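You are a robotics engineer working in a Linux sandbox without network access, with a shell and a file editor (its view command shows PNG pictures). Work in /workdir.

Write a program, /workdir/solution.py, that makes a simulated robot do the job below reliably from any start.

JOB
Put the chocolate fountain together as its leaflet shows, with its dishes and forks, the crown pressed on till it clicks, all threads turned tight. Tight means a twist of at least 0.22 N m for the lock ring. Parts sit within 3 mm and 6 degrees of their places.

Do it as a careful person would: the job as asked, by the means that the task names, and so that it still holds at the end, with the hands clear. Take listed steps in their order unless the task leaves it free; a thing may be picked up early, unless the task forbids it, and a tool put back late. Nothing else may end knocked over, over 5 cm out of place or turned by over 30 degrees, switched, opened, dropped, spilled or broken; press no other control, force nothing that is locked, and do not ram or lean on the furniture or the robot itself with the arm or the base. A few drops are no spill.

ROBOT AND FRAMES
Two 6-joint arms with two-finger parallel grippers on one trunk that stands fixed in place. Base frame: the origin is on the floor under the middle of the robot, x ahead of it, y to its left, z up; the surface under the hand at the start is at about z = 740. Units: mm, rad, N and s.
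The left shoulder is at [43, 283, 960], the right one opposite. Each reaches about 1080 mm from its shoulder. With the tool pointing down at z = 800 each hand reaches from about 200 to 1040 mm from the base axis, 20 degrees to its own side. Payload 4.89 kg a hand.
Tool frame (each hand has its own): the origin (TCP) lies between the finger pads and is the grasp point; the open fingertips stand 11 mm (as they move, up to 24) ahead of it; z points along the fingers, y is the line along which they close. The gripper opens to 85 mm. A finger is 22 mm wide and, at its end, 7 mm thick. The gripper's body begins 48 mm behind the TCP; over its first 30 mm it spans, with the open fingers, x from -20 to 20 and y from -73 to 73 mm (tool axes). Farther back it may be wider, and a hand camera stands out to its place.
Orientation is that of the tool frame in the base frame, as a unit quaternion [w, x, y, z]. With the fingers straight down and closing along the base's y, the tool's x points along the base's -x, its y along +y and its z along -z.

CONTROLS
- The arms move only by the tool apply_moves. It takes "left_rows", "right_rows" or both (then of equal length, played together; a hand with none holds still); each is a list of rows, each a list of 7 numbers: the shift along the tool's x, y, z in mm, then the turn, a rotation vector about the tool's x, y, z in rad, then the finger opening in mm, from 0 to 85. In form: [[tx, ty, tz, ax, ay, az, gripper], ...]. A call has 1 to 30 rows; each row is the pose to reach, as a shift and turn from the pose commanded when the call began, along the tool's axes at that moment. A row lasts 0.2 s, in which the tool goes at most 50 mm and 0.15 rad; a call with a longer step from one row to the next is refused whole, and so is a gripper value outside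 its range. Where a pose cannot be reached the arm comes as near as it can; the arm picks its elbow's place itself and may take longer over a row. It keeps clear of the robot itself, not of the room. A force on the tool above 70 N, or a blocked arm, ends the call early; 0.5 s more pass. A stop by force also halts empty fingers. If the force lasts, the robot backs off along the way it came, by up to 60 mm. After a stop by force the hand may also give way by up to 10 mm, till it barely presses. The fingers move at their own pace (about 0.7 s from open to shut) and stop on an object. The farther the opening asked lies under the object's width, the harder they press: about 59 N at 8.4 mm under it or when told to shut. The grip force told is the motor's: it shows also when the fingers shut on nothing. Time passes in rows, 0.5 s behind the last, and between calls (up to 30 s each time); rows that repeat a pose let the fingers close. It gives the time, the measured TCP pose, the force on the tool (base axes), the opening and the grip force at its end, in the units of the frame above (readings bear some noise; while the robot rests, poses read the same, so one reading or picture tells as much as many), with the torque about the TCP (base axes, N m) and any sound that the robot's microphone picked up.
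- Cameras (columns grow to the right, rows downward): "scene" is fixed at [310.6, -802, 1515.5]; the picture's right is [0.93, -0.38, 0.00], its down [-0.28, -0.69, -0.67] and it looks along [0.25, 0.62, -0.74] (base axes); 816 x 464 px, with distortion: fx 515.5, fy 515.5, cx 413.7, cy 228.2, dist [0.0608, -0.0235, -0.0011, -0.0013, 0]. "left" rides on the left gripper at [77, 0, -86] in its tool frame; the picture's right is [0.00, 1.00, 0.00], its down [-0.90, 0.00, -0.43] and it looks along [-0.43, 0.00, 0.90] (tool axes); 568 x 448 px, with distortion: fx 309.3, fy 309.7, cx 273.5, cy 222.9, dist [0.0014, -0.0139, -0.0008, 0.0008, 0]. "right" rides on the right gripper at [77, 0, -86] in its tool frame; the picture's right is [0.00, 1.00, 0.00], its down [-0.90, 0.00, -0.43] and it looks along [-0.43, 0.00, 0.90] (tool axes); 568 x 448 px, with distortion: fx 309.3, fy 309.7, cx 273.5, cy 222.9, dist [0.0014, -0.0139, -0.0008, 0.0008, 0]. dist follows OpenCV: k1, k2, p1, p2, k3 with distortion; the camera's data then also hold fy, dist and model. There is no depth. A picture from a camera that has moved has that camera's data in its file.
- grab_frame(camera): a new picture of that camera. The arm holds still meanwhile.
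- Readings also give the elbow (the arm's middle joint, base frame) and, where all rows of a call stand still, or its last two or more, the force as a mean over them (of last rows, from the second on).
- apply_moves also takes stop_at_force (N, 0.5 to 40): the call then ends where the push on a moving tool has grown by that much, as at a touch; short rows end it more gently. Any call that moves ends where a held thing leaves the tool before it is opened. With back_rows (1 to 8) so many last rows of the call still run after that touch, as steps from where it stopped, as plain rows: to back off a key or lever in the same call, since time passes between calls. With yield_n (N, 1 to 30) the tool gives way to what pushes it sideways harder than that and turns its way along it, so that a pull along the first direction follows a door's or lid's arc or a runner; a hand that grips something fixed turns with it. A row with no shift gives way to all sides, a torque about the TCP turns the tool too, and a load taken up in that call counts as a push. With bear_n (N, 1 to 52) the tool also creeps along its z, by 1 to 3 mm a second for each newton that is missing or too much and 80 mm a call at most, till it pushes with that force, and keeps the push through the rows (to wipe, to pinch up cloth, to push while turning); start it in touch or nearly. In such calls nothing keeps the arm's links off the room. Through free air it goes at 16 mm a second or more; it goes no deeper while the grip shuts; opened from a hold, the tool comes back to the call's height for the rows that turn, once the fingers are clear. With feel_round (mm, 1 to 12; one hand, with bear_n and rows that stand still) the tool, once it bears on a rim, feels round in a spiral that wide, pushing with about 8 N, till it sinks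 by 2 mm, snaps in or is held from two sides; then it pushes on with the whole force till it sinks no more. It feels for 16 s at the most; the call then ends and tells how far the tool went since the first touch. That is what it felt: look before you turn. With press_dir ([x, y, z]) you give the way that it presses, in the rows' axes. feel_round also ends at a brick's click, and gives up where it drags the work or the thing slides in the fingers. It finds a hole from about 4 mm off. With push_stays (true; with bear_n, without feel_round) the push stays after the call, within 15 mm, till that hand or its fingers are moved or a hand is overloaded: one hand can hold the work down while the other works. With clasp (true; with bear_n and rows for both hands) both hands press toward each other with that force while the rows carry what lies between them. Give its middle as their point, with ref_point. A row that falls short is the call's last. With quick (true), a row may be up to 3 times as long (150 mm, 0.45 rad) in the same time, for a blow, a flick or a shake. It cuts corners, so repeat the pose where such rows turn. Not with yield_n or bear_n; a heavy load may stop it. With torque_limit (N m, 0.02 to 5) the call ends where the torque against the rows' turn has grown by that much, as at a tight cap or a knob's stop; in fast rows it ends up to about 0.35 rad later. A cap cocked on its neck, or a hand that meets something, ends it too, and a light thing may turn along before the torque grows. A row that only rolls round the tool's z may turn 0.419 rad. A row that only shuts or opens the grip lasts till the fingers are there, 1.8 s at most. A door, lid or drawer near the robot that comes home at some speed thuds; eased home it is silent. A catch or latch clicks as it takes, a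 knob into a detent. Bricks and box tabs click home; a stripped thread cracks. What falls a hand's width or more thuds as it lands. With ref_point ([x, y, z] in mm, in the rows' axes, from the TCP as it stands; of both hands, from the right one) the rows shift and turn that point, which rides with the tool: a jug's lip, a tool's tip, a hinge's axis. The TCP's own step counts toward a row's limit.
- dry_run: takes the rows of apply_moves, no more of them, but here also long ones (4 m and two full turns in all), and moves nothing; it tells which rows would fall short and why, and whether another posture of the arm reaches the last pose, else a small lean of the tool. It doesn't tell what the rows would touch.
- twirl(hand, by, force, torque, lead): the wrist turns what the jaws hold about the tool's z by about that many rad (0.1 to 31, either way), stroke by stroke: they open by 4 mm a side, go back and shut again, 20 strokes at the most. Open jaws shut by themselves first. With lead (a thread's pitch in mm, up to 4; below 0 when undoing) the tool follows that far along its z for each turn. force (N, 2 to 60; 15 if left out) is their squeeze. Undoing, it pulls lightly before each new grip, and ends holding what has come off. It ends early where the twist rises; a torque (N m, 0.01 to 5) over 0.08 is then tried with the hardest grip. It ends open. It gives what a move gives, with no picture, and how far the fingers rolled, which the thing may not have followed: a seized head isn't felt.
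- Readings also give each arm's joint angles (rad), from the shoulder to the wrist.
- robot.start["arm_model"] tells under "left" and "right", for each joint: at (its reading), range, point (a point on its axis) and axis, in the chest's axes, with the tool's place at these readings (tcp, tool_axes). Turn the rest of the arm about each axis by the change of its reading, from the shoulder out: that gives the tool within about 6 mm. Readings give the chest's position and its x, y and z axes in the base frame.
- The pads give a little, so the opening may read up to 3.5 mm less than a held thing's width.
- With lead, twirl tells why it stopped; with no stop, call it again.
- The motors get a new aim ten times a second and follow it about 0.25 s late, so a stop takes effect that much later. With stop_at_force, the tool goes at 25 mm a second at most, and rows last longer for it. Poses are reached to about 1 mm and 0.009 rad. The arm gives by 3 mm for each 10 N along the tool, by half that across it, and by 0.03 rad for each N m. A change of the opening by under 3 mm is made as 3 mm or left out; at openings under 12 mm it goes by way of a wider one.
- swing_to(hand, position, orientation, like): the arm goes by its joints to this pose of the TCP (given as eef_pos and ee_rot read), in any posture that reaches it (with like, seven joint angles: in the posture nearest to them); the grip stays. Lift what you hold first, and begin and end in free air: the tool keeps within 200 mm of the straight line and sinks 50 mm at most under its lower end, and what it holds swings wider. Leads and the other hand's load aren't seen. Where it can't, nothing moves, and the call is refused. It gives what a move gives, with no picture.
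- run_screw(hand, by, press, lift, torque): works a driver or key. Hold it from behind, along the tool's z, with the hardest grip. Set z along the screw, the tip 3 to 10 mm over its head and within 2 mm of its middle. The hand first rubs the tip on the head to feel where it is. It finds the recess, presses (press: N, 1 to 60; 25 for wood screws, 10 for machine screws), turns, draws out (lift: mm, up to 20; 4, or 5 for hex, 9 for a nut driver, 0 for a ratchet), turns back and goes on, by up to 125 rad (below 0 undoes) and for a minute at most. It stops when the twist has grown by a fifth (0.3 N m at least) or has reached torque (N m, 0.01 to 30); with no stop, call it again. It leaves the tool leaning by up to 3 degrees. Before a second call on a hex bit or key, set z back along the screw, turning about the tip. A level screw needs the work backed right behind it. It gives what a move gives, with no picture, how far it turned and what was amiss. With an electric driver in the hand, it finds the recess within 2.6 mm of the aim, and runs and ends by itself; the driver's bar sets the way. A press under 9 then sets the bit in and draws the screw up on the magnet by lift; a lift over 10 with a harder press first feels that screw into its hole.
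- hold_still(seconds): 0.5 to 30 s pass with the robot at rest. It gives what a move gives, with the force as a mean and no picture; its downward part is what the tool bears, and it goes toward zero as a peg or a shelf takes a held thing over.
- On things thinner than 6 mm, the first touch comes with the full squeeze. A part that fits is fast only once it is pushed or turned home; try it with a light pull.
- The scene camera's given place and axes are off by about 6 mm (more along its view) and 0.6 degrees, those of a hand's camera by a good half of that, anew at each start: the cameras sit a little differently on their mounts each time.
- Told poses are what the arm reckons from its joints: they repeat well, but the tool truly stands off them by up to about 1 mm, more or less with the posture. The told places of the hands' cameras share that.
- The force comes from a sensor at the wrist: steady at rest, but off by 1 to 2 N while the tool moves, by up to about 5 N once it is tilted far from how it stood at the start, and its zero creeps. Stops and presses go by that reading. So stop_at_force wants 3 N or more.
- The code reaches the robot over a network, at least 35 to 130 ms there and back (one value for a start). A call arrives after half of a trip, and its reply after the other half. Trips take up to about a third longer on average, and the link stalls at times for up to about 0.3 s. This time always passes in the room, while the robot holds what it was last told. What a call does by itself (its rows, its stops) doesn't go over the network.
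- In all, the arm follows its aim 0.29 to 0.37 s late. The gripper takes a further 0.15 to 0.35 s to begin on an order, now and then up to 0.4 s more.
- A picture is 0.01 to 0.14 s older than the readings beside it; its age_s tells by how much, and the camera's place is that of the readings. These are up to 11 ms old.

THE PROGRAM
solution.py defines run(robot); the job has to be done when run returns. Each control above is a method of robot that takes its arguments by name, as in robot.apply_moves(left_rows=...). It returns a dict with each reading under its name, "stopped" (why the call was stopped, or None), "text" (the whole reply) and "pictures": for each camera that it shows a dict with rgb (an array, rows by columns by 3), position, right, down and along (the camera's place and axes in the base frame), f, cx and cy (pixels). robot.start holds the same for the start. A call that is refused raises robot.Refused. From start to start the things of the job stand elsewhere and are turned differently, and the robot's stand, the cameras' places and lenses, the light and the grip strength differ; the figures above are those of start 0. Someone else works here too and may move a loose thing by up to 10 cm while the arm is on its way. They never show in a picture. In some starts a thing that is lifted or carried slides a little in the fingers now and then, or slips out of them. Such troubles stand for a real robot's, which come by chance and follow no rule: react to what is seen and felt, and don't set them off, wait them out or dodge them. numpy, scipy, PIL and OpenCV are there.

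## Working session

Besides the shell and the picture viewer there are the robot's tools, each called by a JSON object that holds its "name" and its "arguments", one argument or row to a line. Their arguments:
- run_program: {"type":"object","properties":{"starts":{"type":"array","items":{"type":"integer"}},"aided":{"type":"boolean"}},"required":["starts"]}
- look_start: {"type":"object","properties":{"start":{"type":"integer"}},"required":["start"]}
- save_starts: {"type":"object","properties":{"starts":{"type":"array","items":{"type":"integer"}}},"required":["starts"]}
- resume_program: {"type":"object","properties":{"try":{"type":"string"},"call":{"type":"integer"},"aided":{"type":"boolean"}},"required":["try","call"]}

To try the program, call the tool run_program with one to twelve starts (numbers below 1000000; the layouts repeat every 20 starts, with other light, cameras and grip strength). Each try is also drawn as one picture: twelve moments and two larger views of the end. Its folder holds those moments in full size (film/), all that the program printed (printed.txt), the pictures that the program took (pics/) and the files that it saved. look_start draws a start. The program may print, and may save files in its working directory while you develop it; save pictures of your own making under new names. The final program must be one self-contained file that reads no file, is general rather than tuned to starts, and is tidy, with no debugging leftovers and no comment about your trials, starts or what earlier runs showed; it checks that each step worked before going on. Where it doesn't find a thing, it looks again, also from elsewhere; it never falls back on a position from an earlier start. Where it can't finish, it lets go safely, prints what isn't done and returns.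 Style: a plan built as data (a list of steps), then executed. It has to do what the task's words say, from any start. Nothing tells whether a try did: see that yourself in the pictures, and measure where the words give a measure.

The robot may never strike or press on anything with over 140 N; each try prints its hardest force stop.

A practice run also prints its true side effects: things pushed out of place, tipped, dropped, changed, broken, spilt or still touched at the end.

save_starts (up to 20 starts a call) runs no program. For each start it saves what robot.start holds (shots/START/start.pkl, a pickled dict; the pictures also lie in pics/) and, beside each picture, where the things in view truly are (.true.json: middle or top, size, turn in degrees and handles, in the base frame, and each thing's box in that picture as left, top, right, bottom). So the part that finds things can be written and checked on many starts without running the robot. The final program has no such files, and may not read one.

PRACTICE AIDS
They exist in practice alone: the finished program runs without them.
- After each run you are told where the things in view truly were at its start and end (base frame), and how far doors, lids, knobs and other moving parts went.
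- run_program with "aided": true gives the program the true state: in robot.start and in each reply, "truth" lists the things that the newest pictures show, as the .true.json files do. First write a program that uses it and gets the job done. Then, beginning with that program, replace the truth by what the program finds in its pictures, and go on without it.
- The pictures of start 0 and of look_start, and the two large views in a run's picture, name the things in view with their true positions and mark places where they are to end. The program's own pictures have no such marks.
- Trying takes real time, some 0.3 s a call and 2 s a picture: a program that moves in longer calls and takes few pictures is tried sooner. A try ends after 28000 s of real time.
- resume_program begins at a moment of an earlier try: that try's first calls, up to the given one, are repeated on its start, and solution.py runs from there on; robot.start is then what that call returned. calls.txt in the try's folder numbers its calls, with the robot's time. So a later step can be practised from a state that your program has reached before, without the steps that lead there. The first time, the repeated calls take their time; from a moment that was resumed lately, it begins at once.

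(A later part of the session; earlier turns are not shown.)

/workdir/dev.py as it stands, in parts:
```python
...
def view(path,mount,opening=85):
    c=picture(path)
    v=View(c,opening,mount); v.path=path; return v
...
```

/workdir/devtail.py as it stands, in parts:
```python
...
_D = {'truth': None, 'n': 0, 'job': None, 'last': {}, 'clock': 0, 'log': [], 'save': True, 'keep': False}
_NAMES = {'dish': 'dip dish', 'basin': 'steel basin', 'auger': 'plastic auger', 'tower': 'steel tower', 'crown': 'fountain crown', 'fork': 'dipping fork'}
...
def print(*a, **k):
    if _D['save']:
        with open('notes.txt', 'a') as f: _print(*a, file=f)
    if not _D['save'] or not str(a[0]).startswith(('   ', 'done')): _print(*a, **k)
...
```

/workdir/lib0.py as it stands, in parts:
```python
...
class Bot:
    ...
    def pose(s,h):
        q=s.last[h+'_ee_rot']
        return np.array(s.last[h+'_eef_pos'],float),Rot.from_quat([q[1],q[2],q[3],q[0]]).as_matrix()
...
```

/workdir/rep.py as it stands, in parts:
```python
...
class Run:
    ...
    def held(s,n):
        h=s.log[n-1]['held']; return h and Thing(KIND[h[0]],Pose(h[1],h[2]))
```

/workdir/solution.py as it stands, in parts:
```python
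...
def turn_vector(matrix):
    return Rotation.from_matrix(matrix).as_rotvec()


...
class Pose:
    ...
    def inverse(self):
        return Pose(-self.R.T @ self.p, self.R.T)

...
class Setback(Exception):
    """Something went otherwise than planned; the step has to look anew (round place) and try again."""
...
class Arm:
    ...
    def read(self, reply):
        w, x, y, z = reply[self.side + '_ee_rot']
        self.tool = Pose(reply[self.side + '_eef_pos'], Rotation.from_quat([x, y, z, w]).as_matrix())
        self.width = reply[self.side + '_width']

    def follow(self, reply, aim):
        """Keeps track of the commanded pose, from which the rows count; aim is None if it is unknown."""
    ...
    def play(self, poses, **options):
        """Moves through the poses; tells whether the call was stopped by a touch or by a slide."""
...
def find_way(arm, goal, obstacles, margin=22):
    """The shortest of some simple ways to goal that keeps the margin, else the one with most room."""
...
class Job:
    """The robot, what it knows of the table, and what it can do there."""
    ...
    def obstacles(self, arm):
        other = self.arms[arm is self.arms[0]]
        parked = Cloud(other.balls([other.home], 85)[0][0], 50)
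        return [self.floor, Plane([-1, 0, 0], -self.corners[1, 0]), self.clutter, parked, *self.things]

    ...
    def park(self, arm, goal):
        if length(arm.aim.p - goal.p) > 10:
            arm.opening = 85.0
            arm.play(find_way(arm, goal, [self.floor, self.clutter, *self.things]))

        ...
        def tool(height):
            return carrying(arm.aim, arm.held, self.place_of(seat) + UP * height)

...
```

{"name": "run_program", "arguments": {
  "starts": [300,301,302,303,304,305,306,307,308,309]
}}

```text
start 300: the program ran to its end; ended at 629 s after 265 calls; force stops 0; side effects: none; picture: runs/018_start300/film.png
truly, at the start (base frame, mm): fountain base middle [692.0, -38.0, 794.0], turned -91.0 degrees; dip dish middle [480.0, -485.0, 757.0], turned 146.0 degrees; dip dish middle [726.0, -498.0, 757.0], turned -70.0 degrees; steel basin middle [527.0, 193.0, 756.0], turned 168.0 degrees; plastic auger middle [839.0, -20.0, 797.0], turned -87.0 degrees; steel tower middle [925.0, 140.0, 806.0], turned -6.0 degrees; large tier middle [771.0, 222.0, 757.0], turned -125.0 degrees; medium tier middle [817.0, -230.0, 756.0], turned -99.0 degrees; small tier middle [794.0, -342.0, 755.0], turned -80.0 degrees; dipping fork middle [543.0, -260.0, 746.0], turned 162.0 degrees; dipping fork middle [618.0, -311.0, 746.0], turned -165.0 degrees; dipping fork middle [679.0, -242.0, 746.0], turned 180.0 degrees; dipping fork middle [721.0, -263.0, 746.0], turned -176.0 degrees; lock ring middle [414.0, -137.0, 747.0], turned -124.0 degrees; fountain crown middle [841.0, -463.0, 752.0], turned 30.0 degrees; short red candle middle [646.0, 366.0, 771.0], turned -90.0 degrees
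truly, at the end (base frame, mm): fountain base middle [692.0, -38.0, 794.0], turned -91.0 degrees; dip dish middle [626.0, 47.0, 773.0], turned 148.0 degrees; dip dish middle [621.0, -119.0, 773.0], turned -25.0 degrees; steel basin middle [691.0, -37.0, 818.0], turned 169.0 degrees; plastic auger middle [691.0, -37.0, 891.0], turned -87.0 degrees; steel tower middle [692.0, -37.0, 885.0], turned -6.0 degrees; large tier middle [692.0, -38.0, 858.0], turned -125.0 degrees; medium tier middle [692.0, -38.0, 889.0], turned -99.0 degrees; small tier middle [692.0, -37.0, 918.0], turned -65.0 degrees; dipping fork middle [732.0, 56.0, 834.0], turned -35.0 degrees; dipping fork middle [774.0, 55.0, 834.0], turned -32.0 degrees; dipping fork middle [727.0, -133.0, 834.0], turned 28.0 degrees; dipping fork middle [769.0, -134.0, 834.0], turned 18.0 degrees; lock ring middle [692.0, -38.0, 812.0], turned -137.0 degrees; fountain crown middle [692.0, -37.0, 953.0], turned 30.0 degrees
  the dish is not where it was

start 301: the program ran to its end; ended at 679 s after 276 calls; force stops 0; side effects: none; picture: runs/018_start301/film.png
truly, at the start (base frame, mm): fountain base middle [614.0, -16.0, 794.0], turned 170.0 degrees; dip dish middle [525.0, -447.0, 757.0], turned 37.0 degrees; dip dish middle [707.0, -503.0, 757.0], turned -37.0 degrees; steel basin middle [734.0, 208.0, 756.0], turned -84.0 degrees; plastic auger middle [902.0, 19.0, 797.0], turned -97.0 degrees; steel tower middle [809.0, -2.0, 806.0], turned 76.0 degrees; large tier middle [929.0, 214.0, 757.0], turned 120.0 degrees; medium tier middle [850.0, -212.0, 756.0], turned -99.0 degrees; small tier middle [1007.0, -446.0, 755.0], turned -85.0 degrees; dipping fork middle [588.0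, -242.0, 746.0], turned 151.0 degrees; dipping fork middle [687.0, -262.0, 746.0], turned -174.0 degrees; dipping fork middle [725.0, -234.0, 746.0], turned -174.0 degrees; dipping fork middle [764.0, -259.0, 746.0], turned -173.0 degrees; lock ring middle [798.0, -469.0, 747.0], turned -113.0 degrees; fountain crown middle [683.0, -379.0, 752.0], turned 76.0 degrees; candle cup middle [628.0, 333.0, 753.0], turned 0.0 degrees
truly, at the end (base frame, mm): fountain base middle [613.0, -16.0, 794.0], turned 170.0 degrees; dip dish middle [543.0, 66.0, 773.0], turned 7.0 degrees; dip dish middle [707.0, 37.0, 773.0], turned -7.0 degrees; steel basin middle [613.0, -15.0, 818.0], turned -80.0 degrees; plastic auger middle [613.0, -16.0, 891.0], turned -97.0 degrees; steel tower middle [613.0, -16.0, 885.0], turned 77.0 degrees; large tier middle [612.0, -16.0, 858.0], turned 121.0 degrees; medium tier middle [612.0, -16.0, 889.0], turned -69.0 degrees; small tier middle [613.0, -16.0, 918.0], turned -85.0 degrees; dipping fork middle [691.0, -111.0, 834.0], turned 30.0 degrees; dipping fork middle [506.0, -78.0, 834.0], turned -10.0 degrees; dipping fork middle [514.0, -37.0, 834.0], turned -71.0 degrees; dipping fork middle [699.0, -69.0, 834.0], turned -114.0 degrees; lock ring middle [613.0, -16.0, 812.0], turned -119.0 degrees; fountain crown middle [613.0, -16.0, 953.0], turned 77.0 degrees
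  the lock ring is not where it was

start 302: the program ran to its end; ended at 628 s after 260 calls; force stops 0; side effects: none; picture: runs/018_start302/film.png
truly, at the start (base frame, mm): fountain base middle [662.0, -92.0, 794.0], turned -179.0 degrees; dip dish middle [418.0, -312.0, 757.0], turned 161.0 degrees; dip dish middle [617.0, -576.0, 757.0], turned 40.0 degrees; steel basin middle [654.0, 155.0, 756.0], turned -81.0 degrees; plastic auger middle [809.0, 143.0, 797.0], turned -118.0 degrees; steel tower middle [784.0, 64.0, 806.0], turned -78.0 degrees; large tier middle [954.0, 102.0, 757.0], turned -87.0 degrees; medium tier middle [802.0, -291.0, 756.0], turned -78.0 degrees; small tier middle [886.0, -513.0, 755.0], turned 174.0 degrees; dipping fork middle [494.0, -280.0, 746.0], turned 170.0 degrees; dipping fork middle [571.0, -343.0, 746.0], turned -178.0 degrees; dipping fork middle [629.0, -284.0, 746.0], turned -171.0 degrees; dipping fork middle [683.0, -306.0, 746.0], turned 179.0 degrees; lock ring middle [710.0, -444.0, 747.0], turned 117.0 degrees; fountain crown middle [736.0, -570.0, 752.0], turned 22.0 degrees; candle cup middle [578.0, 283.0, 753.0], turned 0.0 degrees
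truly, at the end (base frame, mm): fountain base middle [662.0, -92.0, 794.0], turned -179.0 degrees; dip dish middle [744.0, -22.0, 773.0], turned -168.0 degrees; dip dish middle [577.0, -25.0, 773.0], turned 40.0 degrees; steel basin middle [661.0, -91.0, 818.0], turned -54.0 degrees; plastic auger middle [662.0, -92.0, 891.0], turned -119.0 degrees; steel tower middle [661.0, -92.0, 885.0], turned -78.0 degrees; large tier middle [661.0, -92.0, 858.0], turned -88.0 degrees; medium tier middle [661.0, -91.0, 889.0], turned -79.0 degrees; small tier middle [661.0, -91.0, 918.0], turned 175.0 degrees; dipping fork middle [756.0, -128.0, 834.0], turned -101.0 degrees; dipping fork middle [757.0, -171.0, 834.0], turned 31.0 degrees; dipping fork middle [568.0, -131.0, 834.0], turned -22.0 degrees; dipping fork middle [569.0, -173.0, 834.0], turned -17.0 degrees; lock ring middle [662.0, -92.0, 812.0], turned 68.0 degrees; fountain crown middle [661.0, -92.0, 953.0], turned 25.0 degrees

start 303: the program ran to its end; ended at 637 s after 260 calls; force stops 0; side effects: none; picture: runs/018_start303/film.png
truly, at the start (base frame, mm): fountain base middle [662.0, -27.0, 794.0], turned 2.0 degrees; dip dish middle [583.0, -481.0, 757.0], turned 47.0 degrees; dip dish middle [758.0, -403.0, 757.0], turned -176.0 degrees; steel basin middle [586.0, 196.0, 756.0], turned -66.0 degrees; plastic auger middle [891.0, 101.0, 797.0], turned -85.0 degrees; steel tower middle [857.0, -36.0, 806.0], turned -149.0 degrees; large tier middle [884.0, 229.0, 757.0], turned 171.0 degrees; medium tier middle [869.0, -181.0, 756.0], turned -90.0 degrees; small tier middle [855.0, -342.0, 755.0], turned -173.0 degrees; dipping fork middle [619.0, -285.0, 746.0],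 turned -180.0 degrees; dipping fork middle [684.0, -278.0, 746.0], turned -173.0 degrees; dipping fork middle [728.0, -252.0, 746.0], turned -178.0 degrees; dipping fork middle [777.0, -251.0, 746.0], turned 173.0 degrees; lock ring middle [501.0, -232.0, 747.0], turned 170.0 degrees; fountain crown middle [896.0, -452.0, 752.0], turned -154.0 degrees; candle cup middle [628.0, 333.0, 753.0], turned 0.0 degrees
truly, at the end (base frame, mm): fountain base middle [662.0, -27.0, 794.0], turned 2.0 degrees; dip dish middle [747.0, -92.0, 773.0], turned 2.0 degrees; dip dish middle [581.0, -97.0, 773.0], turned -132.0 degrees; steel basin middle [661.0, -26.0, 818.0], turned -61.0 degrees; plastic auger middle [662.0, -27.0, 891.0], turned -89.0 degrees; steel tower middle [662.0, -26.0, 885.0], turned -149.0 degrees; large tier middle [662.0, -27.0, 858.0], turned 170.0 degrees; medium tier middle [662.0, -26.0, 889.0], turned -90.0 degrees; small tier middle [662.0, -26.0, 918.0], turned -168.0 degrees; dipping fork middle [565.0, 50.0, 834.0], turned -1.0 degrees; dipping fork middle [566.0, 8.0, 834.0], turned 36.0 degrees; dipping fork middle [755.0, 15.0, 834.0], turned 121.0 degrees; dipping fork middle [753.0, 57.0, 834.0], turned -53.0 degrees; lock ring middle [662.0, -27.0, 812.0], turned 176.0 degrees; fountain crown middle [662.0, -26.0, 953.0], turned -161.0 degrees

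start 304: the program ran to its end; ended at 655 s after 266 calls; force stops 0; side effects: none; picture: runs/018_start304/film.png
truly, at the start (base frame, mm): fountain base middle [594.0, 63.0, 794.0], turned -177.0 degrees; dip dish middle [473.0, -414.0, 757.0], turned 176.0 degrees; dip dish middle [759.0, -300.0, 757.0], turned -96.0 degrees; steel basin middle [534.0, 308.0, 756.0], turned -5.0 degrees; plastic auger middle [802.0, 170.0, 797.0], turned -85.0 degrees; steel tower middle [880.0, 262.0, 806.0], turned -176.0 degrees; large tier middle [767.0, 319.0, 757.0], turned -107.0 degrees; medium tier middle [759.0, -188.0, 756.0], turned -76.0 degrees; small tier middle [608.0, -320.0, 755.0], turned -165.0 degrees; dipping fork middle [523.0, -127.0, 746.0], turned 173.0 degrees; dipping fork middle [574.0, -177.0, 746.0], turned 172.0 degrees; dipping fork middle [629.0, -177.0, 746.0], turned 175.0 degrees; dipping fork middle [673.0, -184.0, 746.0], turned -178.0 degrees; lock ring middle [805.0, -376.0, 747.0], turned -1.0 degrees; fountain crown middle [951.0, -291.0, 752.0], turned -168.0 degrees; short red candle middle [596.0, 466.0, 771.0], turned -90.0 degrees
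truly, at the end (base frame, mm): fountain base middle [593.0, 63.0, 794.0], turned -177.0 degrees; dip dish middle [507.0, 127.0, 773.0], turned 161.0 degrees; dip dish middle [673.0, 135.0, 773.0], turned -70.0 degrees; steel basin middle [593.0, 63.0, 818.0], turned -9.0 degrees; plastic auger middle [593.0, 63.0, 891.0], turned -89.0 degrees; steel tower middle [594.0, 63.0, 885.0], turned 169.0 degrees; large tier middle [593.0, 63.0, 858.0], turned -106.0 degrees; medium tier middle [594.0, 63.0, 889.0], turned -91.0 degrees; small tier middle [594.0, 63.0, 918.0], turned -165.0 degrees; dipping fork middle [690.0, 30.0, 834.0], turned -114.0 degrees; dipping fork middle [691.0, -13.0, 834.0], turned 36.0 degrees; dipping fork middle [501.0, 20.0, 834.0], turned -21.0 degrees; dipping fork middle [504.0, -22.0, 834.0], turned 0.0 degrees; lock ring middle [593.0, 63.0, 812.0], turned 8.0 degrees; fountain crown middle [594.0, 63.0, 953.0], turned -168.0 degrees

start 305: the program ran to its end; ended at 672 s after 266 calls; force stops 0; side effects: none; picture: runs/018_start305/film.png
truly, at the start (base frame, mm): fountain base middle [538.0, 107.0, 794.0], turned -3.0 degrees; dip dish middle [378.0, -95.0, 757.0], turned -126.0 degrees; dip dish middle [740.0, -406.0, 757.0], turned 141.0 degrees; steel basin middle [732.0, 342.0, 756.0], turned -172.0 degrees; plastic auger middle [816.0, 166.0, 797.0], turned -69.0 degrees; steel tower middle [728.0, 92.0, 806.0], turned 65.0 degrees; large tier middle [959.0, 310.0, 757.0], turned -114.0 degrees; medium tier middle [812.0, -24.0, 756.0], turned -104.0 degrees; small tier middle [817.0, -152.0, 755.0], turned -129.0 degrees; dipping fork middle [485.0, -151.0, 746.0], turned 143.0 degrees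; dipping fork middle [612.0, -185.0, 746.0], turned -162.0 degrees; dipping fork middle [681.0, -129.0, 746.0], turned -173.0 degrees; dipping fork middle [733.0, -173.0, 746.0], turned -176.0 degrees; lock ring middle [1008.0, -327.0, 747.0], turned -178.0 degrees; fountain crown middle [527.0, -364.0, 752.0], turned -138.0 degrees; short red candle middle [646.0, 466.0, 771.0], turned -90.0 degrees
truly, at the end (base frame, mm): fountain base middle [538.0, 107.0, 794.0], turned -3.0 degrees; dip dish middle [452.0, 43.0, 773.0], turned -126.0 degrees; dip dish middle [618.0, 36.0, 773.0], turned 126.0 degrees; steel basin middle [538.0, 107.0, 818.0], turned -168.0 degrees; steel tower middle [538.0, 107.0, 885.0], turned 64.0 degrees; large tier middle [538.0, 107.0, 858.0], turned -113.0 degrees; medium tier middle [538.0, 107.0, 889.0], turned -89.0 degrees; small tier middle [539.0, 108.0, 918.0], turned -129.0 degrees; dipping fork middle [634.0, 140.0, 834.0], turned 127.0 degrees; dipping fork middle [447.0, 191.0, 834.0], turned 31.0 degrees; dipping fork middle [635.0, 182.0, 834.0], turned 110.0 degrees; dipping fork middle [446.0, 149.0, 834.0], turned 47.0 degrees; lock ring middle [538.0, 107.0, 812.0], turned 111.0 degrees; fountain crown middle [538.0, 107.0, 953.0], turned -138.0 degrees

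start 306: the program ran to its end; ended at 627 s after 262 calls; force stops 0; side effects: none; picture: runs/018_start306/film.png
truly, at the start (base frame, mm): fountain base middle [645.0, -91.0, 794.0], turned -91.0 degrees; dip dish middle [381.0, -376.0, 757.0], turned 56.0 degrees; dip dish middle [376.0, -199.0, 757.0], turned 176.0 degrees; steel basin middle [419.0, 62.0, 756.0], turned 63.0 degrees; plastic auger middle [813.0, 93.0, 797.0], turned -103.0 degrees; steel tower middle [742.0, 98.0, 806.0], turned 88.0 degrees; large tier middle [861.0, 209.0, 757.0], turned -101.0 degrees; medium tier middle [759.0, -378.0, 756.0], turned 27.0 degrees; small tier middle [877.0, -534.0, 755.0], turned -82.0 degrees; dipping fork middle [464.0, -225.0, 746.0], turned -158.0 degrees; dipping fork middle [530.0, -345.0, 746.0], turned 172.0 degrees; dipping fork middle [603.0, -339.0, 746.0], turned -150.0 degrees; dipping fork middle [669.0, -300.0, 746.0], turned -175.0 degrees; lock ring middle [529.0, -569.0, 747.0], turned 94.0 degrees; fountain crown middle [662.0, -502.0, 752.0], turned 67.0 degrees; short red candle middle [596.0, 316.0, 771.0], turned -90.0 degrees
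truly, at the end (base frame, mm): fountain base middle [645.0, -91.0, 794.0], turned -91.0 degrees; dip dish middle [575.0, -173.0, 773.0], turned 101.0 degrees; dip dish middle [579.0, -7.0, 773.0], turned 116.0 degrees; steel basin middle [644.0, -91.0, 818.0], turned 60.0 degrees; plastic auger middle [644.0, -91.0, 891.0], turned -103.0 degrees; steel tower middle [645.0, -91.0, 885.0], turned 88.0 degrees; large tier middle [645.0, -91.0, 858.0], turned -102.0 degrees; medium tier middle [645.0, -91.0, 889.0], turned 57.0 degrees; small tier middle [645.0, -91.0, 918.0], turned -68.0 degrees; dipping fork middle [727.0, 1.0, 834.0], turned -24.0 degrees; dipping fork middle [685.0, 2.0, 834.0], turned -25.0 degrees; dipping fork middle [681.0, -186.0, 834.0], turned 29.0 degrees; dipping fork middle [723.0, -187.0, 834.0], turned 18.0 degrees; lock ring middle [645.0, -91.0, 812.0], turned 99.0 degrees; fountain crown middle [645.0, -91.0, 953.0], turned 67.0 degrees

start 307: the program ran to its end; ended at 662 s after 277 calls; force stops 0; side effects: none; picture: runs/018_start307/film.png
truly, at the start (base frame, mm): fountain base middle [723.0, -35.0, 794.0], turned -93.0 degrees; dip dish middle [692.0, -452.0, 757.0], turned -11.0 degrees; dip dish middle [543.0, -184.0, 757.0], turned 56.0 degrees; steel basin middle [638.0, 198.0, 756.0], turned 14.0 degrees; plastic auger middle [897.0, 105.0, 797.0], turned -64.0 degrees; steel tower middle [1078.0, 97.0, 806.0], turned -23.0 degrees; large tier middle [841.0, 217.0, 757.0], turned -71.0 degrees; medium tier middle [910.0, -456.0, 756.0], turned -69.0 degrees; small tier middle [874.0, -327.0, 755.0], turned -166.0 degrees; dipping fork middle [628.0, -255.0, 746.0], turned 180.0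 degrees; dipping fork middle [673.0, -292.0, 746.0], turned -173.0 degrees; dipping fork middle [735.0, -281.0, 746.0], turned -176.0 degrees; dipping fork middle [791.0, -249.0, 746.0], turned 179.0 degrees; lock ring middle [795.0, -515.0, 747.0], turned 103.0 degrees; fountain crown middle [565.0, -439.0, 752.0], turned -58.0 degrees; short red candle middle [696.0, 366.0, 771.0], turned -90.0 degrees
truly, at the end (base frame, mm): fountain base middle [723.0, -35.0, 794.0], turned -93.0 degrees; dip dish middle [659.0, 51.0, 773.0], turned -41.0 degrees; dip dish middle [652.0, -114.0, 773.0], turned 71.0 degrees; steel basin middle [724.0, -35.0, 818.0], turned 0.0 degrees; plastic auger middle [724.0, -35.0, 891.0], turned -63.0 degrees; steel tower middle [724.0, -35.0, 885.0], turned -24.0 degrees; large tier middle [724.0, -34.0, 858.0], turned -117.0 degrees; medium tier middle [724.0, -35.0, 889.0], turned -69.0 degrees; small tier middle [724.0, -35.0, 918.0], turned -166.0 degrees; dipping fork middle [799.0, -133.0, 834.0], turned 29.0 degrees; dipping fork middle [808.0, 56.0, 834.0], turned -25.0 degrees; dipping fork middle [765.0, 58.0, 834.0], turned -27.0 degrees; dipping fork middle [757.0, -131.0, 834.0], turned 28.0 degrees; lock ring middle [723.0, -35.0, 812.0], turned 106.0 degrees; fountain crown middle [724.0, -35.0, 953.0], turned -58.0 degrees

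start 308: the program ran to its end; ended at 754 s after 303 calls; force stops 0; side effects: none; picture: runs/018_start308/film.png
truly, at the start (base frame, mm): fountain base middle [733.0, -80.0, 794.0], turned -90.0 degrees; dip dish middle [686.0, -442.0, 757.0], turned 59.0 degrees; dip dish middle [630.0, -564.0, 757.0], turned -98.0 degrees; steel basin middle [661.0, 156.0, 756.0], turned -73.0 degrees; plastic auger middle [823.0, 75.0, 797.0], turned -54.0 degrees; steel tower middle [890.0, -72.0, 806.0], turned 176.0 degrees; large tier middle [957.0, 169.0, 757.0], turned 10.0 degrees; medium tier middle [874.0, -279.0, 756.0], turned -86.0 degrees; small tier middle [807.0, -438.0, 755.0], turned -99.0 degrees; dipping fork middle [595.0, -309.0, 746.0], turned -172.0 degrees; dipping fork middle [650.0, -286.0, 746.0], turned -178.0 degrees; dipping fork middle [697.0, -282.0, 746.0], turned -170.0 degrees; dipping fork middle [765.0, -298.0, 746.0], turned 156.0 degrees; lock ring middle [527.0, -285.0, 747.0], turned -9.0 degrees; fountain crown middle [903.0, -539.0, 752.0], turned 157.0 degrees; short red candle middle [696.0, 316.0, 771.0], turned -90.0 degrees
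truly, at the end (base frame, mm): fountain base middle [733.0, -80.0, 794.0], turned -90.0 degrees; dip dish middle [665.0, -163.0, 773.0], turned 104.0 degrees; dip dish middle [664.0, 3.0, 773.0], turned -116.0 degrees; steel basin middle [732.0, -80.0, 818.0], turned -105.0 degrees; plastic auger middle [732.0, -80.0, 891.0], turned -55.0 degrees; steel tower middle [732.0, -80.0, 885.0], turned 176.0 degrees; large tier middle [732.0, -79.0, 858.0], turned 3.0 degrees; medium tier middle [732.0, -80.0, 889.0], turned -86.0 degrees; small tier middle [732.0, -80.0, 918.0], turned -99.0 degrees; dipping fork middle [812.0, 14.0, 834.0], turned 114.0 degrees; dipping fork middle [770.0, 14.0, 834.0], turned -29.0 degrees; dipping fork middle [813.0, -174.0, 834.0], turned 23.0 degrees; dipping fork middle [770.0, -174.0, 834.0], turned 34.0 degrees; lock ring middle [733.0, -80.0, 812.0], turned -19.0 degrees; fountain crown middle [732.0, -80.0, 953.0], turned 157.0 degrees
  the fork slipped out of the fingers

start 309: the program ran to its end; ended at 623 s after 260 calls; force stops 0; side effects: none; picture: runs/018_start309/film.png
truly, at the start (base frame, mm): fountain base middle [546.0, -140.0, 794.0], turned -86.0 degrees; dip dish middle [510.0, -556.0, 757.0], turned 120.0 degrees; dip dish middle [767.0, -589.0, 757.0], turned -46.0 degrees; steel basin middle [413.0, 99.0, 756.0], turned 170.0 degrees; plastic auger middle [731.0, -128.0, 797.0], turned -117.0 degrees; steel tower middle [669.0, 72.0, 806.0], turned 19.0 degrees; large tier middle [784.0, 131.0, 757.0], turned -106.0 degrees; medium tier middle [707.0, -339.0, 756.0], turned -92.0 degrees; small tier middle [724.0, -448.0, 755.0], turned -80.0 degrees; dipping fork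 middle [388.0, -353.0, 746.0], turned 158.0 degrees; dipping fork middle [494.0, -372.0, 746.0], turned -161.0 degrees; dipping fork middle [578.0, -354.0, 746.0], turned 172.0 degrees; dipping fork middle [634.0, -359.0, 746.0], turned -178.0 degrees; lock ring middle [615.0, -488.0, 747.0], turned 34.0 degrees; fountain crown middle [638.0, -609.0, 752.0], turned 58.0 degrees; short red candle middle [546.0, 266.0, 771.0], turned -90.0 degrees
truly, at the end (base frame, mm): fountain base middle [546.0, -140.0, 794.0], turned -86.0 degrees; dip dish middle [472.0, -61.0, 773.0], turned 119.0 degrees; dip dish middle [483.0, -227.0, 773.0], turned 30.0 degrees; steel basin middle [545.0, -140.0, 818.0], turned 175.0 degrees; plastic auger middle [546.0, -140.0, 891.0], turned -117.0 degrees; steel tower middle [546.0, -139.0, 885.0], turned 32.0 degrees; large tier middle [545.0, -139.0, 858.0], turned -106.0 degrees; medium tier middle [545.0, -140.0, 889.0], turned -84.0 degrees; small tier middle [546.0, -139.0, 918.0], turned -51.0 degrees; dipping fork middle [589.0, -231.0, 834.0], turned 37.0 degrees; dipping fork middle [578.0, -43.0, 834.0], turned -27.0 degrees; dipping fork middle [632.0, -229.0, 834.0], turned 36.0 degrees; dipping fork middle [620.0, -40.0, 834.0], turned -30.0 degrees; fountain crown middle [546.0, -139.0, 953.0], turned 59.0 degrees
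```

```bash
cd /workdir; for s in 300 301 308; do echo == $s; grep -n -B4 -A7 -E "^  [a-z]" runs/018_start$s/notes.txt | cut -c1-170; done; echo; sed -n '/fork 4 into/,$p' runs/018_start305/notes.txt | cut -c1-150; grep -h "twirl\|rose to" runs/018_start30[0-2]/notes.txt | cut -c1-330
```

```text
== 300
37-    found tower 0.25 [923.9 141.  805.9] 0.0
38-done: find the base and the parts
39-    choice 0.09 right [ 480.4 -484.5  757.5] [-0.5 -0.   0. ]
40-    sight dish 0.03 [ 1.  -2.9  0. ] [(0.05, array([-29.9, -31.6,  -0. ]))] #17
41:  the dish is not where it was
42-    found dish 0.44 [ 435.  -557.6  757.5] 0.0
43-    choice 0.08 right [ 435.  -557.6  757.5] [-0.8  0.  -0. ]
44-    sight dish 0.44 [ 0.2 -0.1 -0. ] [(0.44, array([ 0.2, -0.1, -0. ]))] #20
45-    sight dish 0.4 [-0.1  0.1 -0. ] [(0.4, array([-0.1,  0. , -0. ]))] #21
46-    grip 54.5 [ 0.8 -0.4 -0.3]
47-    load [0.59, 0.57, 0.58, 0.55, 0.51] moved [-0.4 -0.   0.3] [ 0.1 -0.1 -0. ] #22
48-    fountain 0.37 0.15 [-0.3  0.1  0. ] -0.2
== 301
72-done: basin over the boss
73-    choice 1.1 right [ 797.9 -469.6  746.7] [-0.3 -0.   0. ]
74-    sight lock ring 0.39 [ 0.1  0.9 -0. ] [(0.38, array([0.1, 0.8, 0. ]))] #32
75-    sight lock ring 0.0 [-0.9 -3.   0. ] [] #33
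76:  the lock ring is not where it was
77-    found lock ring 0.49 [ 740.2 -450.2  746.7] 0.0
78-    choice 0.7 right [ 740.2 -450.2  746.7] [-0.3  0.   0. ]
79-    sight lock ring 0.39 [-0.3  0.6  0. ] [(0.39, array([-0.3,  0.6,  0. ]))] #36
80-    sight lock ring 0.36 [0.4 0.  0. ] [(0.36, array([0.5, 0. , 0. ]))] #37
81-    grip 51.3 [-0.5 -0.1  0.1]
82-    load [0.56, 0.54, 0.53, 0.47, 0.51] moved [ 0.1 -0.1 -0.4] [ 0.1 -0.1  0. ] #38
83-    fountain 0.56 0.3 [-0.1 -0.2 -0. ] -0.0
== 308
175-    sight fork 0.37 [ 0.1 -1.7 -0. ] [(0.36, array([ 0.1, -1.7,  0. ]))] #72
176-    sight fork 0.36 [ 0.3  0.1 -0. ] [(0.36, array([0.3, 0.1, 0. ]))] #73
177-    grip 12.3 [-0.3  0.  -0.4]
178-    said t=602 [ 600.7 -357.3  807.5] w 3.3 F [-1.1, 0.1, 3.3] ['stopped in row 4 (right hand): the held thing left the tool; the commanded pose is now the measured o
179:  the fork slipped out of the fingers
180-    found fork 0.32 [ 583.6 -311.6  746.3] 1.57
181-    choice 0.29 right [ 583.6 -311.6  746.3] [-1.4 -0.8  0. ]
182-    sight fork 0.34 [-0.1 -0.6 -0. ] [(0.34, array([-0.1, -0.6,  0. ]))] #76
183-    sight fork 0.33 [ 0.3 -0.1 -0. ] [(0.33, array([ 0.3, -0.1,  0. ]))] #77
184-    grip 12.3 [-0.1  0.2 -0.1]
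185-    load [0.62, 0.62, 0.53, 0.46, 0.6] moved [ 0.5 -0.4  1.4] [ 0.2 -0.  -0.2] #78
186-    fountain 0.58 0.1 [0.1 0.5 0. ] -0.2

done: fork 4 into its holder
    check dish 0.5 0.89 [ 0.1  0.6 -0.9] 0.8 #78
    check dish 0.28 0.48 [ 1.1  1.  -1.4] 0.2 #78
    check basin 0.47 1.26 [ 0.3 -0.2 -0.3] 0.5 #78
    check large tier 0.64 0.79 [ 0.4 -0.3 -0.7] 0.6 #78
    check medium tier 0.48 0.78 [-0.   0.3 -0.7] 0.5 #78
    check small tier 0.47 0.96 [ 0.8  0.9 -0.8] 0.7 #78
    check crown 0.63 0.94 [ 0.5 -0.3  1.6] 0.2 #78
    check fork 0.53 1.03 [-0.3  0.1 -1. ] 0.3 #78
    check fork 0.55 1.21 [-0.3 -0.5 -1. ] 0.1 #78
    check fork 0.42 1.17 [-0.5  0.1 -0.1] 0.5 #78
    check fork 0.5 1.0 [-0.   1.5 -0.6] 0.5 #78
done: all looked over
done: hands clear
    said t=303 [692.3 -37.  831.3] w 64.3 F [0.3, -0.1, 0.3] ['fingers rolled: 0.332', 'strokes: 2', 'stopped: the twist at the wrist rose to the torque asked for']
    said t=339 [613.2 -15.6 831.8] w 65.1 F [0.3, 0.2, 0.6] ['fingers rolled: 1.396', 'strokes: 4', 'stopped: the twist at the wrist rose to the torque asked for']
    said t=298 [662.4 -91.7 831.3] w 64.0 F [0.3, 0.2, 0.1] ['fingers rolled: 0.157', 'strokes: 2', 'stopped: the twist at the wrist rose to the torque asked for']
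```

View /workdir/runs/018_start305/film.png

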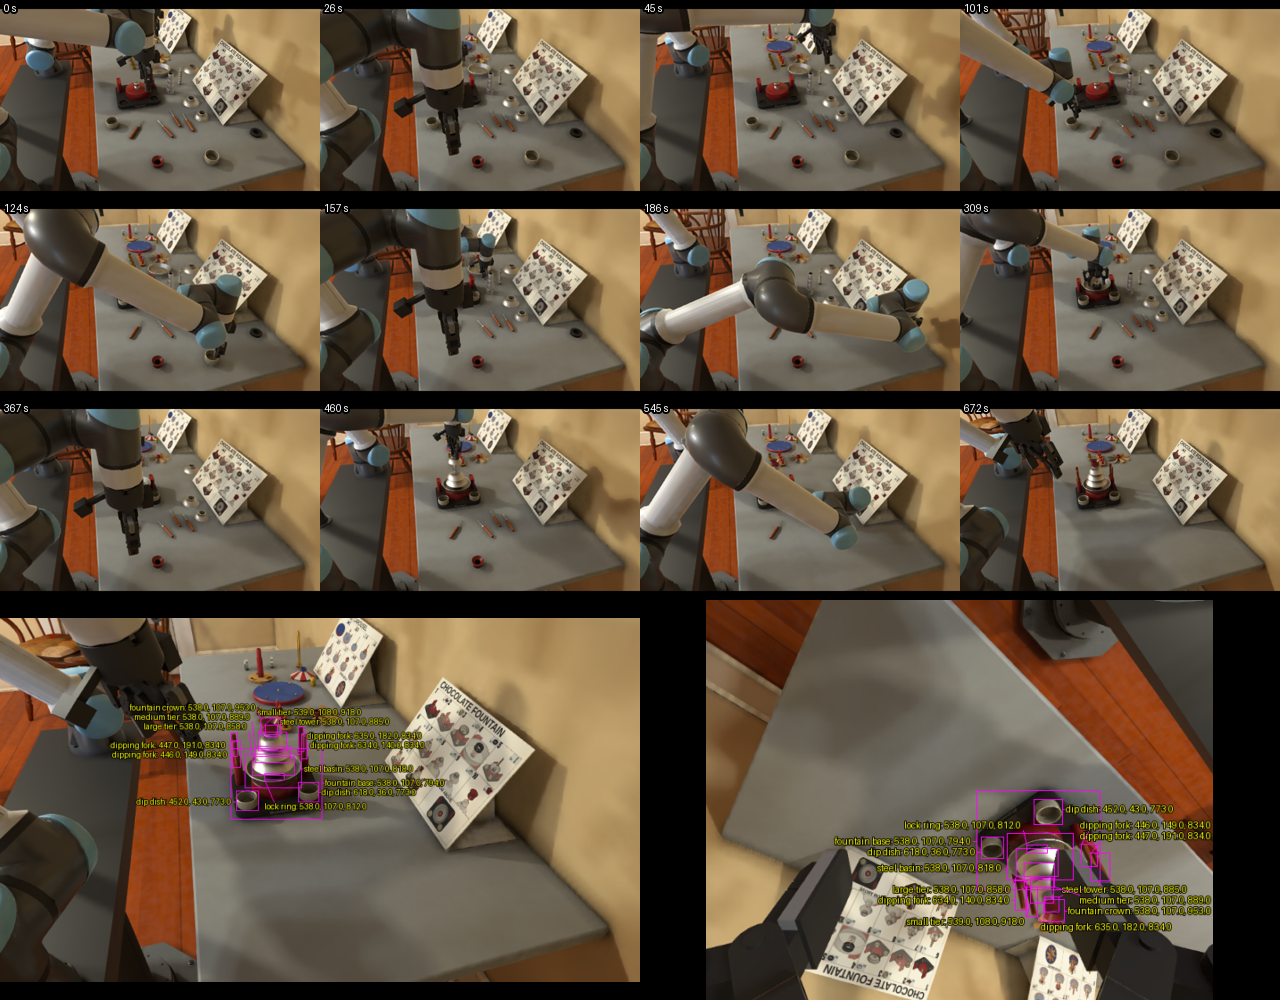

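```bash
cd /workdir; cp solution.py tmp/solution_018.py; cat > droptail.py <<'EOF'


# ======== test harness: lets parts go in mid-carry
_travel = Job.travel
_DROP = {'done': set(), 'rng': None}
_CHANCE = {'dish': 0.45, 'basin': 0.45, 'lock ring': 0.4, 'auger': 0.6, 'tower': 0.6, 'large tier': 0.35, 'medium tier': 0.35, 'small tier': 0.35, 'crown': 0.5, 'fork': 0.15}
def _drop_travel(self, arm, goal):
    if _DROP['rng'] is None: _DROP['rng'] = np.random.default_rng(int(abs(self.robot.start['left_eef_pos'][0] * 1000 + self.robot.start['right_eef_pos'][1] * 10)))
    rng = _DROP['rng']
    key = arm.held and (arm.held.shape.name, len(self.fitted))
    if key and key not in _DROP['done']:
        _DROP['done'].add(key)
        if rng.random() < _CHANCE[key[0]]:
            for other in self.arms:
                if other is not arm: self.park(other, other.home)
            poses = find_way(arm, goal, self.obstacles(arm))
            k = int(rng.random() * _SHARE * len(poses)); batch = poses[:k + 5][:30]; k = min(k, len(batch) - 1)
            while len(batch) < k + 5: batch.append(batch[-1])
            steps = [arm.aim.inverse() @ pose for pose in batch]
            rows = [[*step.p, *turn_vector(step.R), arm.opening if i < k else arm.held.shape.width + 10] for i, step in enumerate(steps)]
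            reply = self.robot.apply_moves(**{arm.side + '_rows': np.array(rows[:30]).tolist()}); arm.follow(reply, None)
            print('    DROP', key[0], 'row', k, 'of', len(poses), 'at', batch[min(k + 2, len(batch) - 1)].p, 'from', arm.held.source.middle, 'base', self.base.pose.p)
            held, arm.held = arm.held, None
            arm.play([arm.aim] * 5); arm.held = held
            _DROP['watch'] = key[0]
            raise Setback(f'the {key[0]} slipped out of the fingers', arm.tool.p)
    _travel(self, arm, goal)
Job.travel = _drop_travel
_SHARE = 0.6
_shot = shot
def shot(arm, view, reply):
    _shot(arm, view, reply)
    if _DROP.get('watch'):
        L = [(t['centre'], t['tilt']) for t in _D['truth'] or [] if t['name'] == _NAMES.get(_DROP['watch'], _DROP['watch'])]
        if L: print('    LANDED', _DROP['watch'], L, '#%d' % view.n); _DROP['watch'] = None
EOF
cat > build.py <<'EOF'
import glob,sys
s=''.join(open(f).read() for f in sorted(glob.glob('/workdir/src/*.py')))
if 'final' in sys.argv: s=''.join(l for l in s.splitlines(True) if not l.rstrip().endswith('#dev'))
else: s+=open('/workdir/devtail.py').read()
if 'drop' in sys.argv: s+=open('/workdir/droptail.py').read()
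open('/workdir/solution.py','w').write(s); compile(s,'solution.py','exec'); print(len(s.splitlines()),'lines')
EOF
python3 build.py drop
```

```text
1720 lines
```

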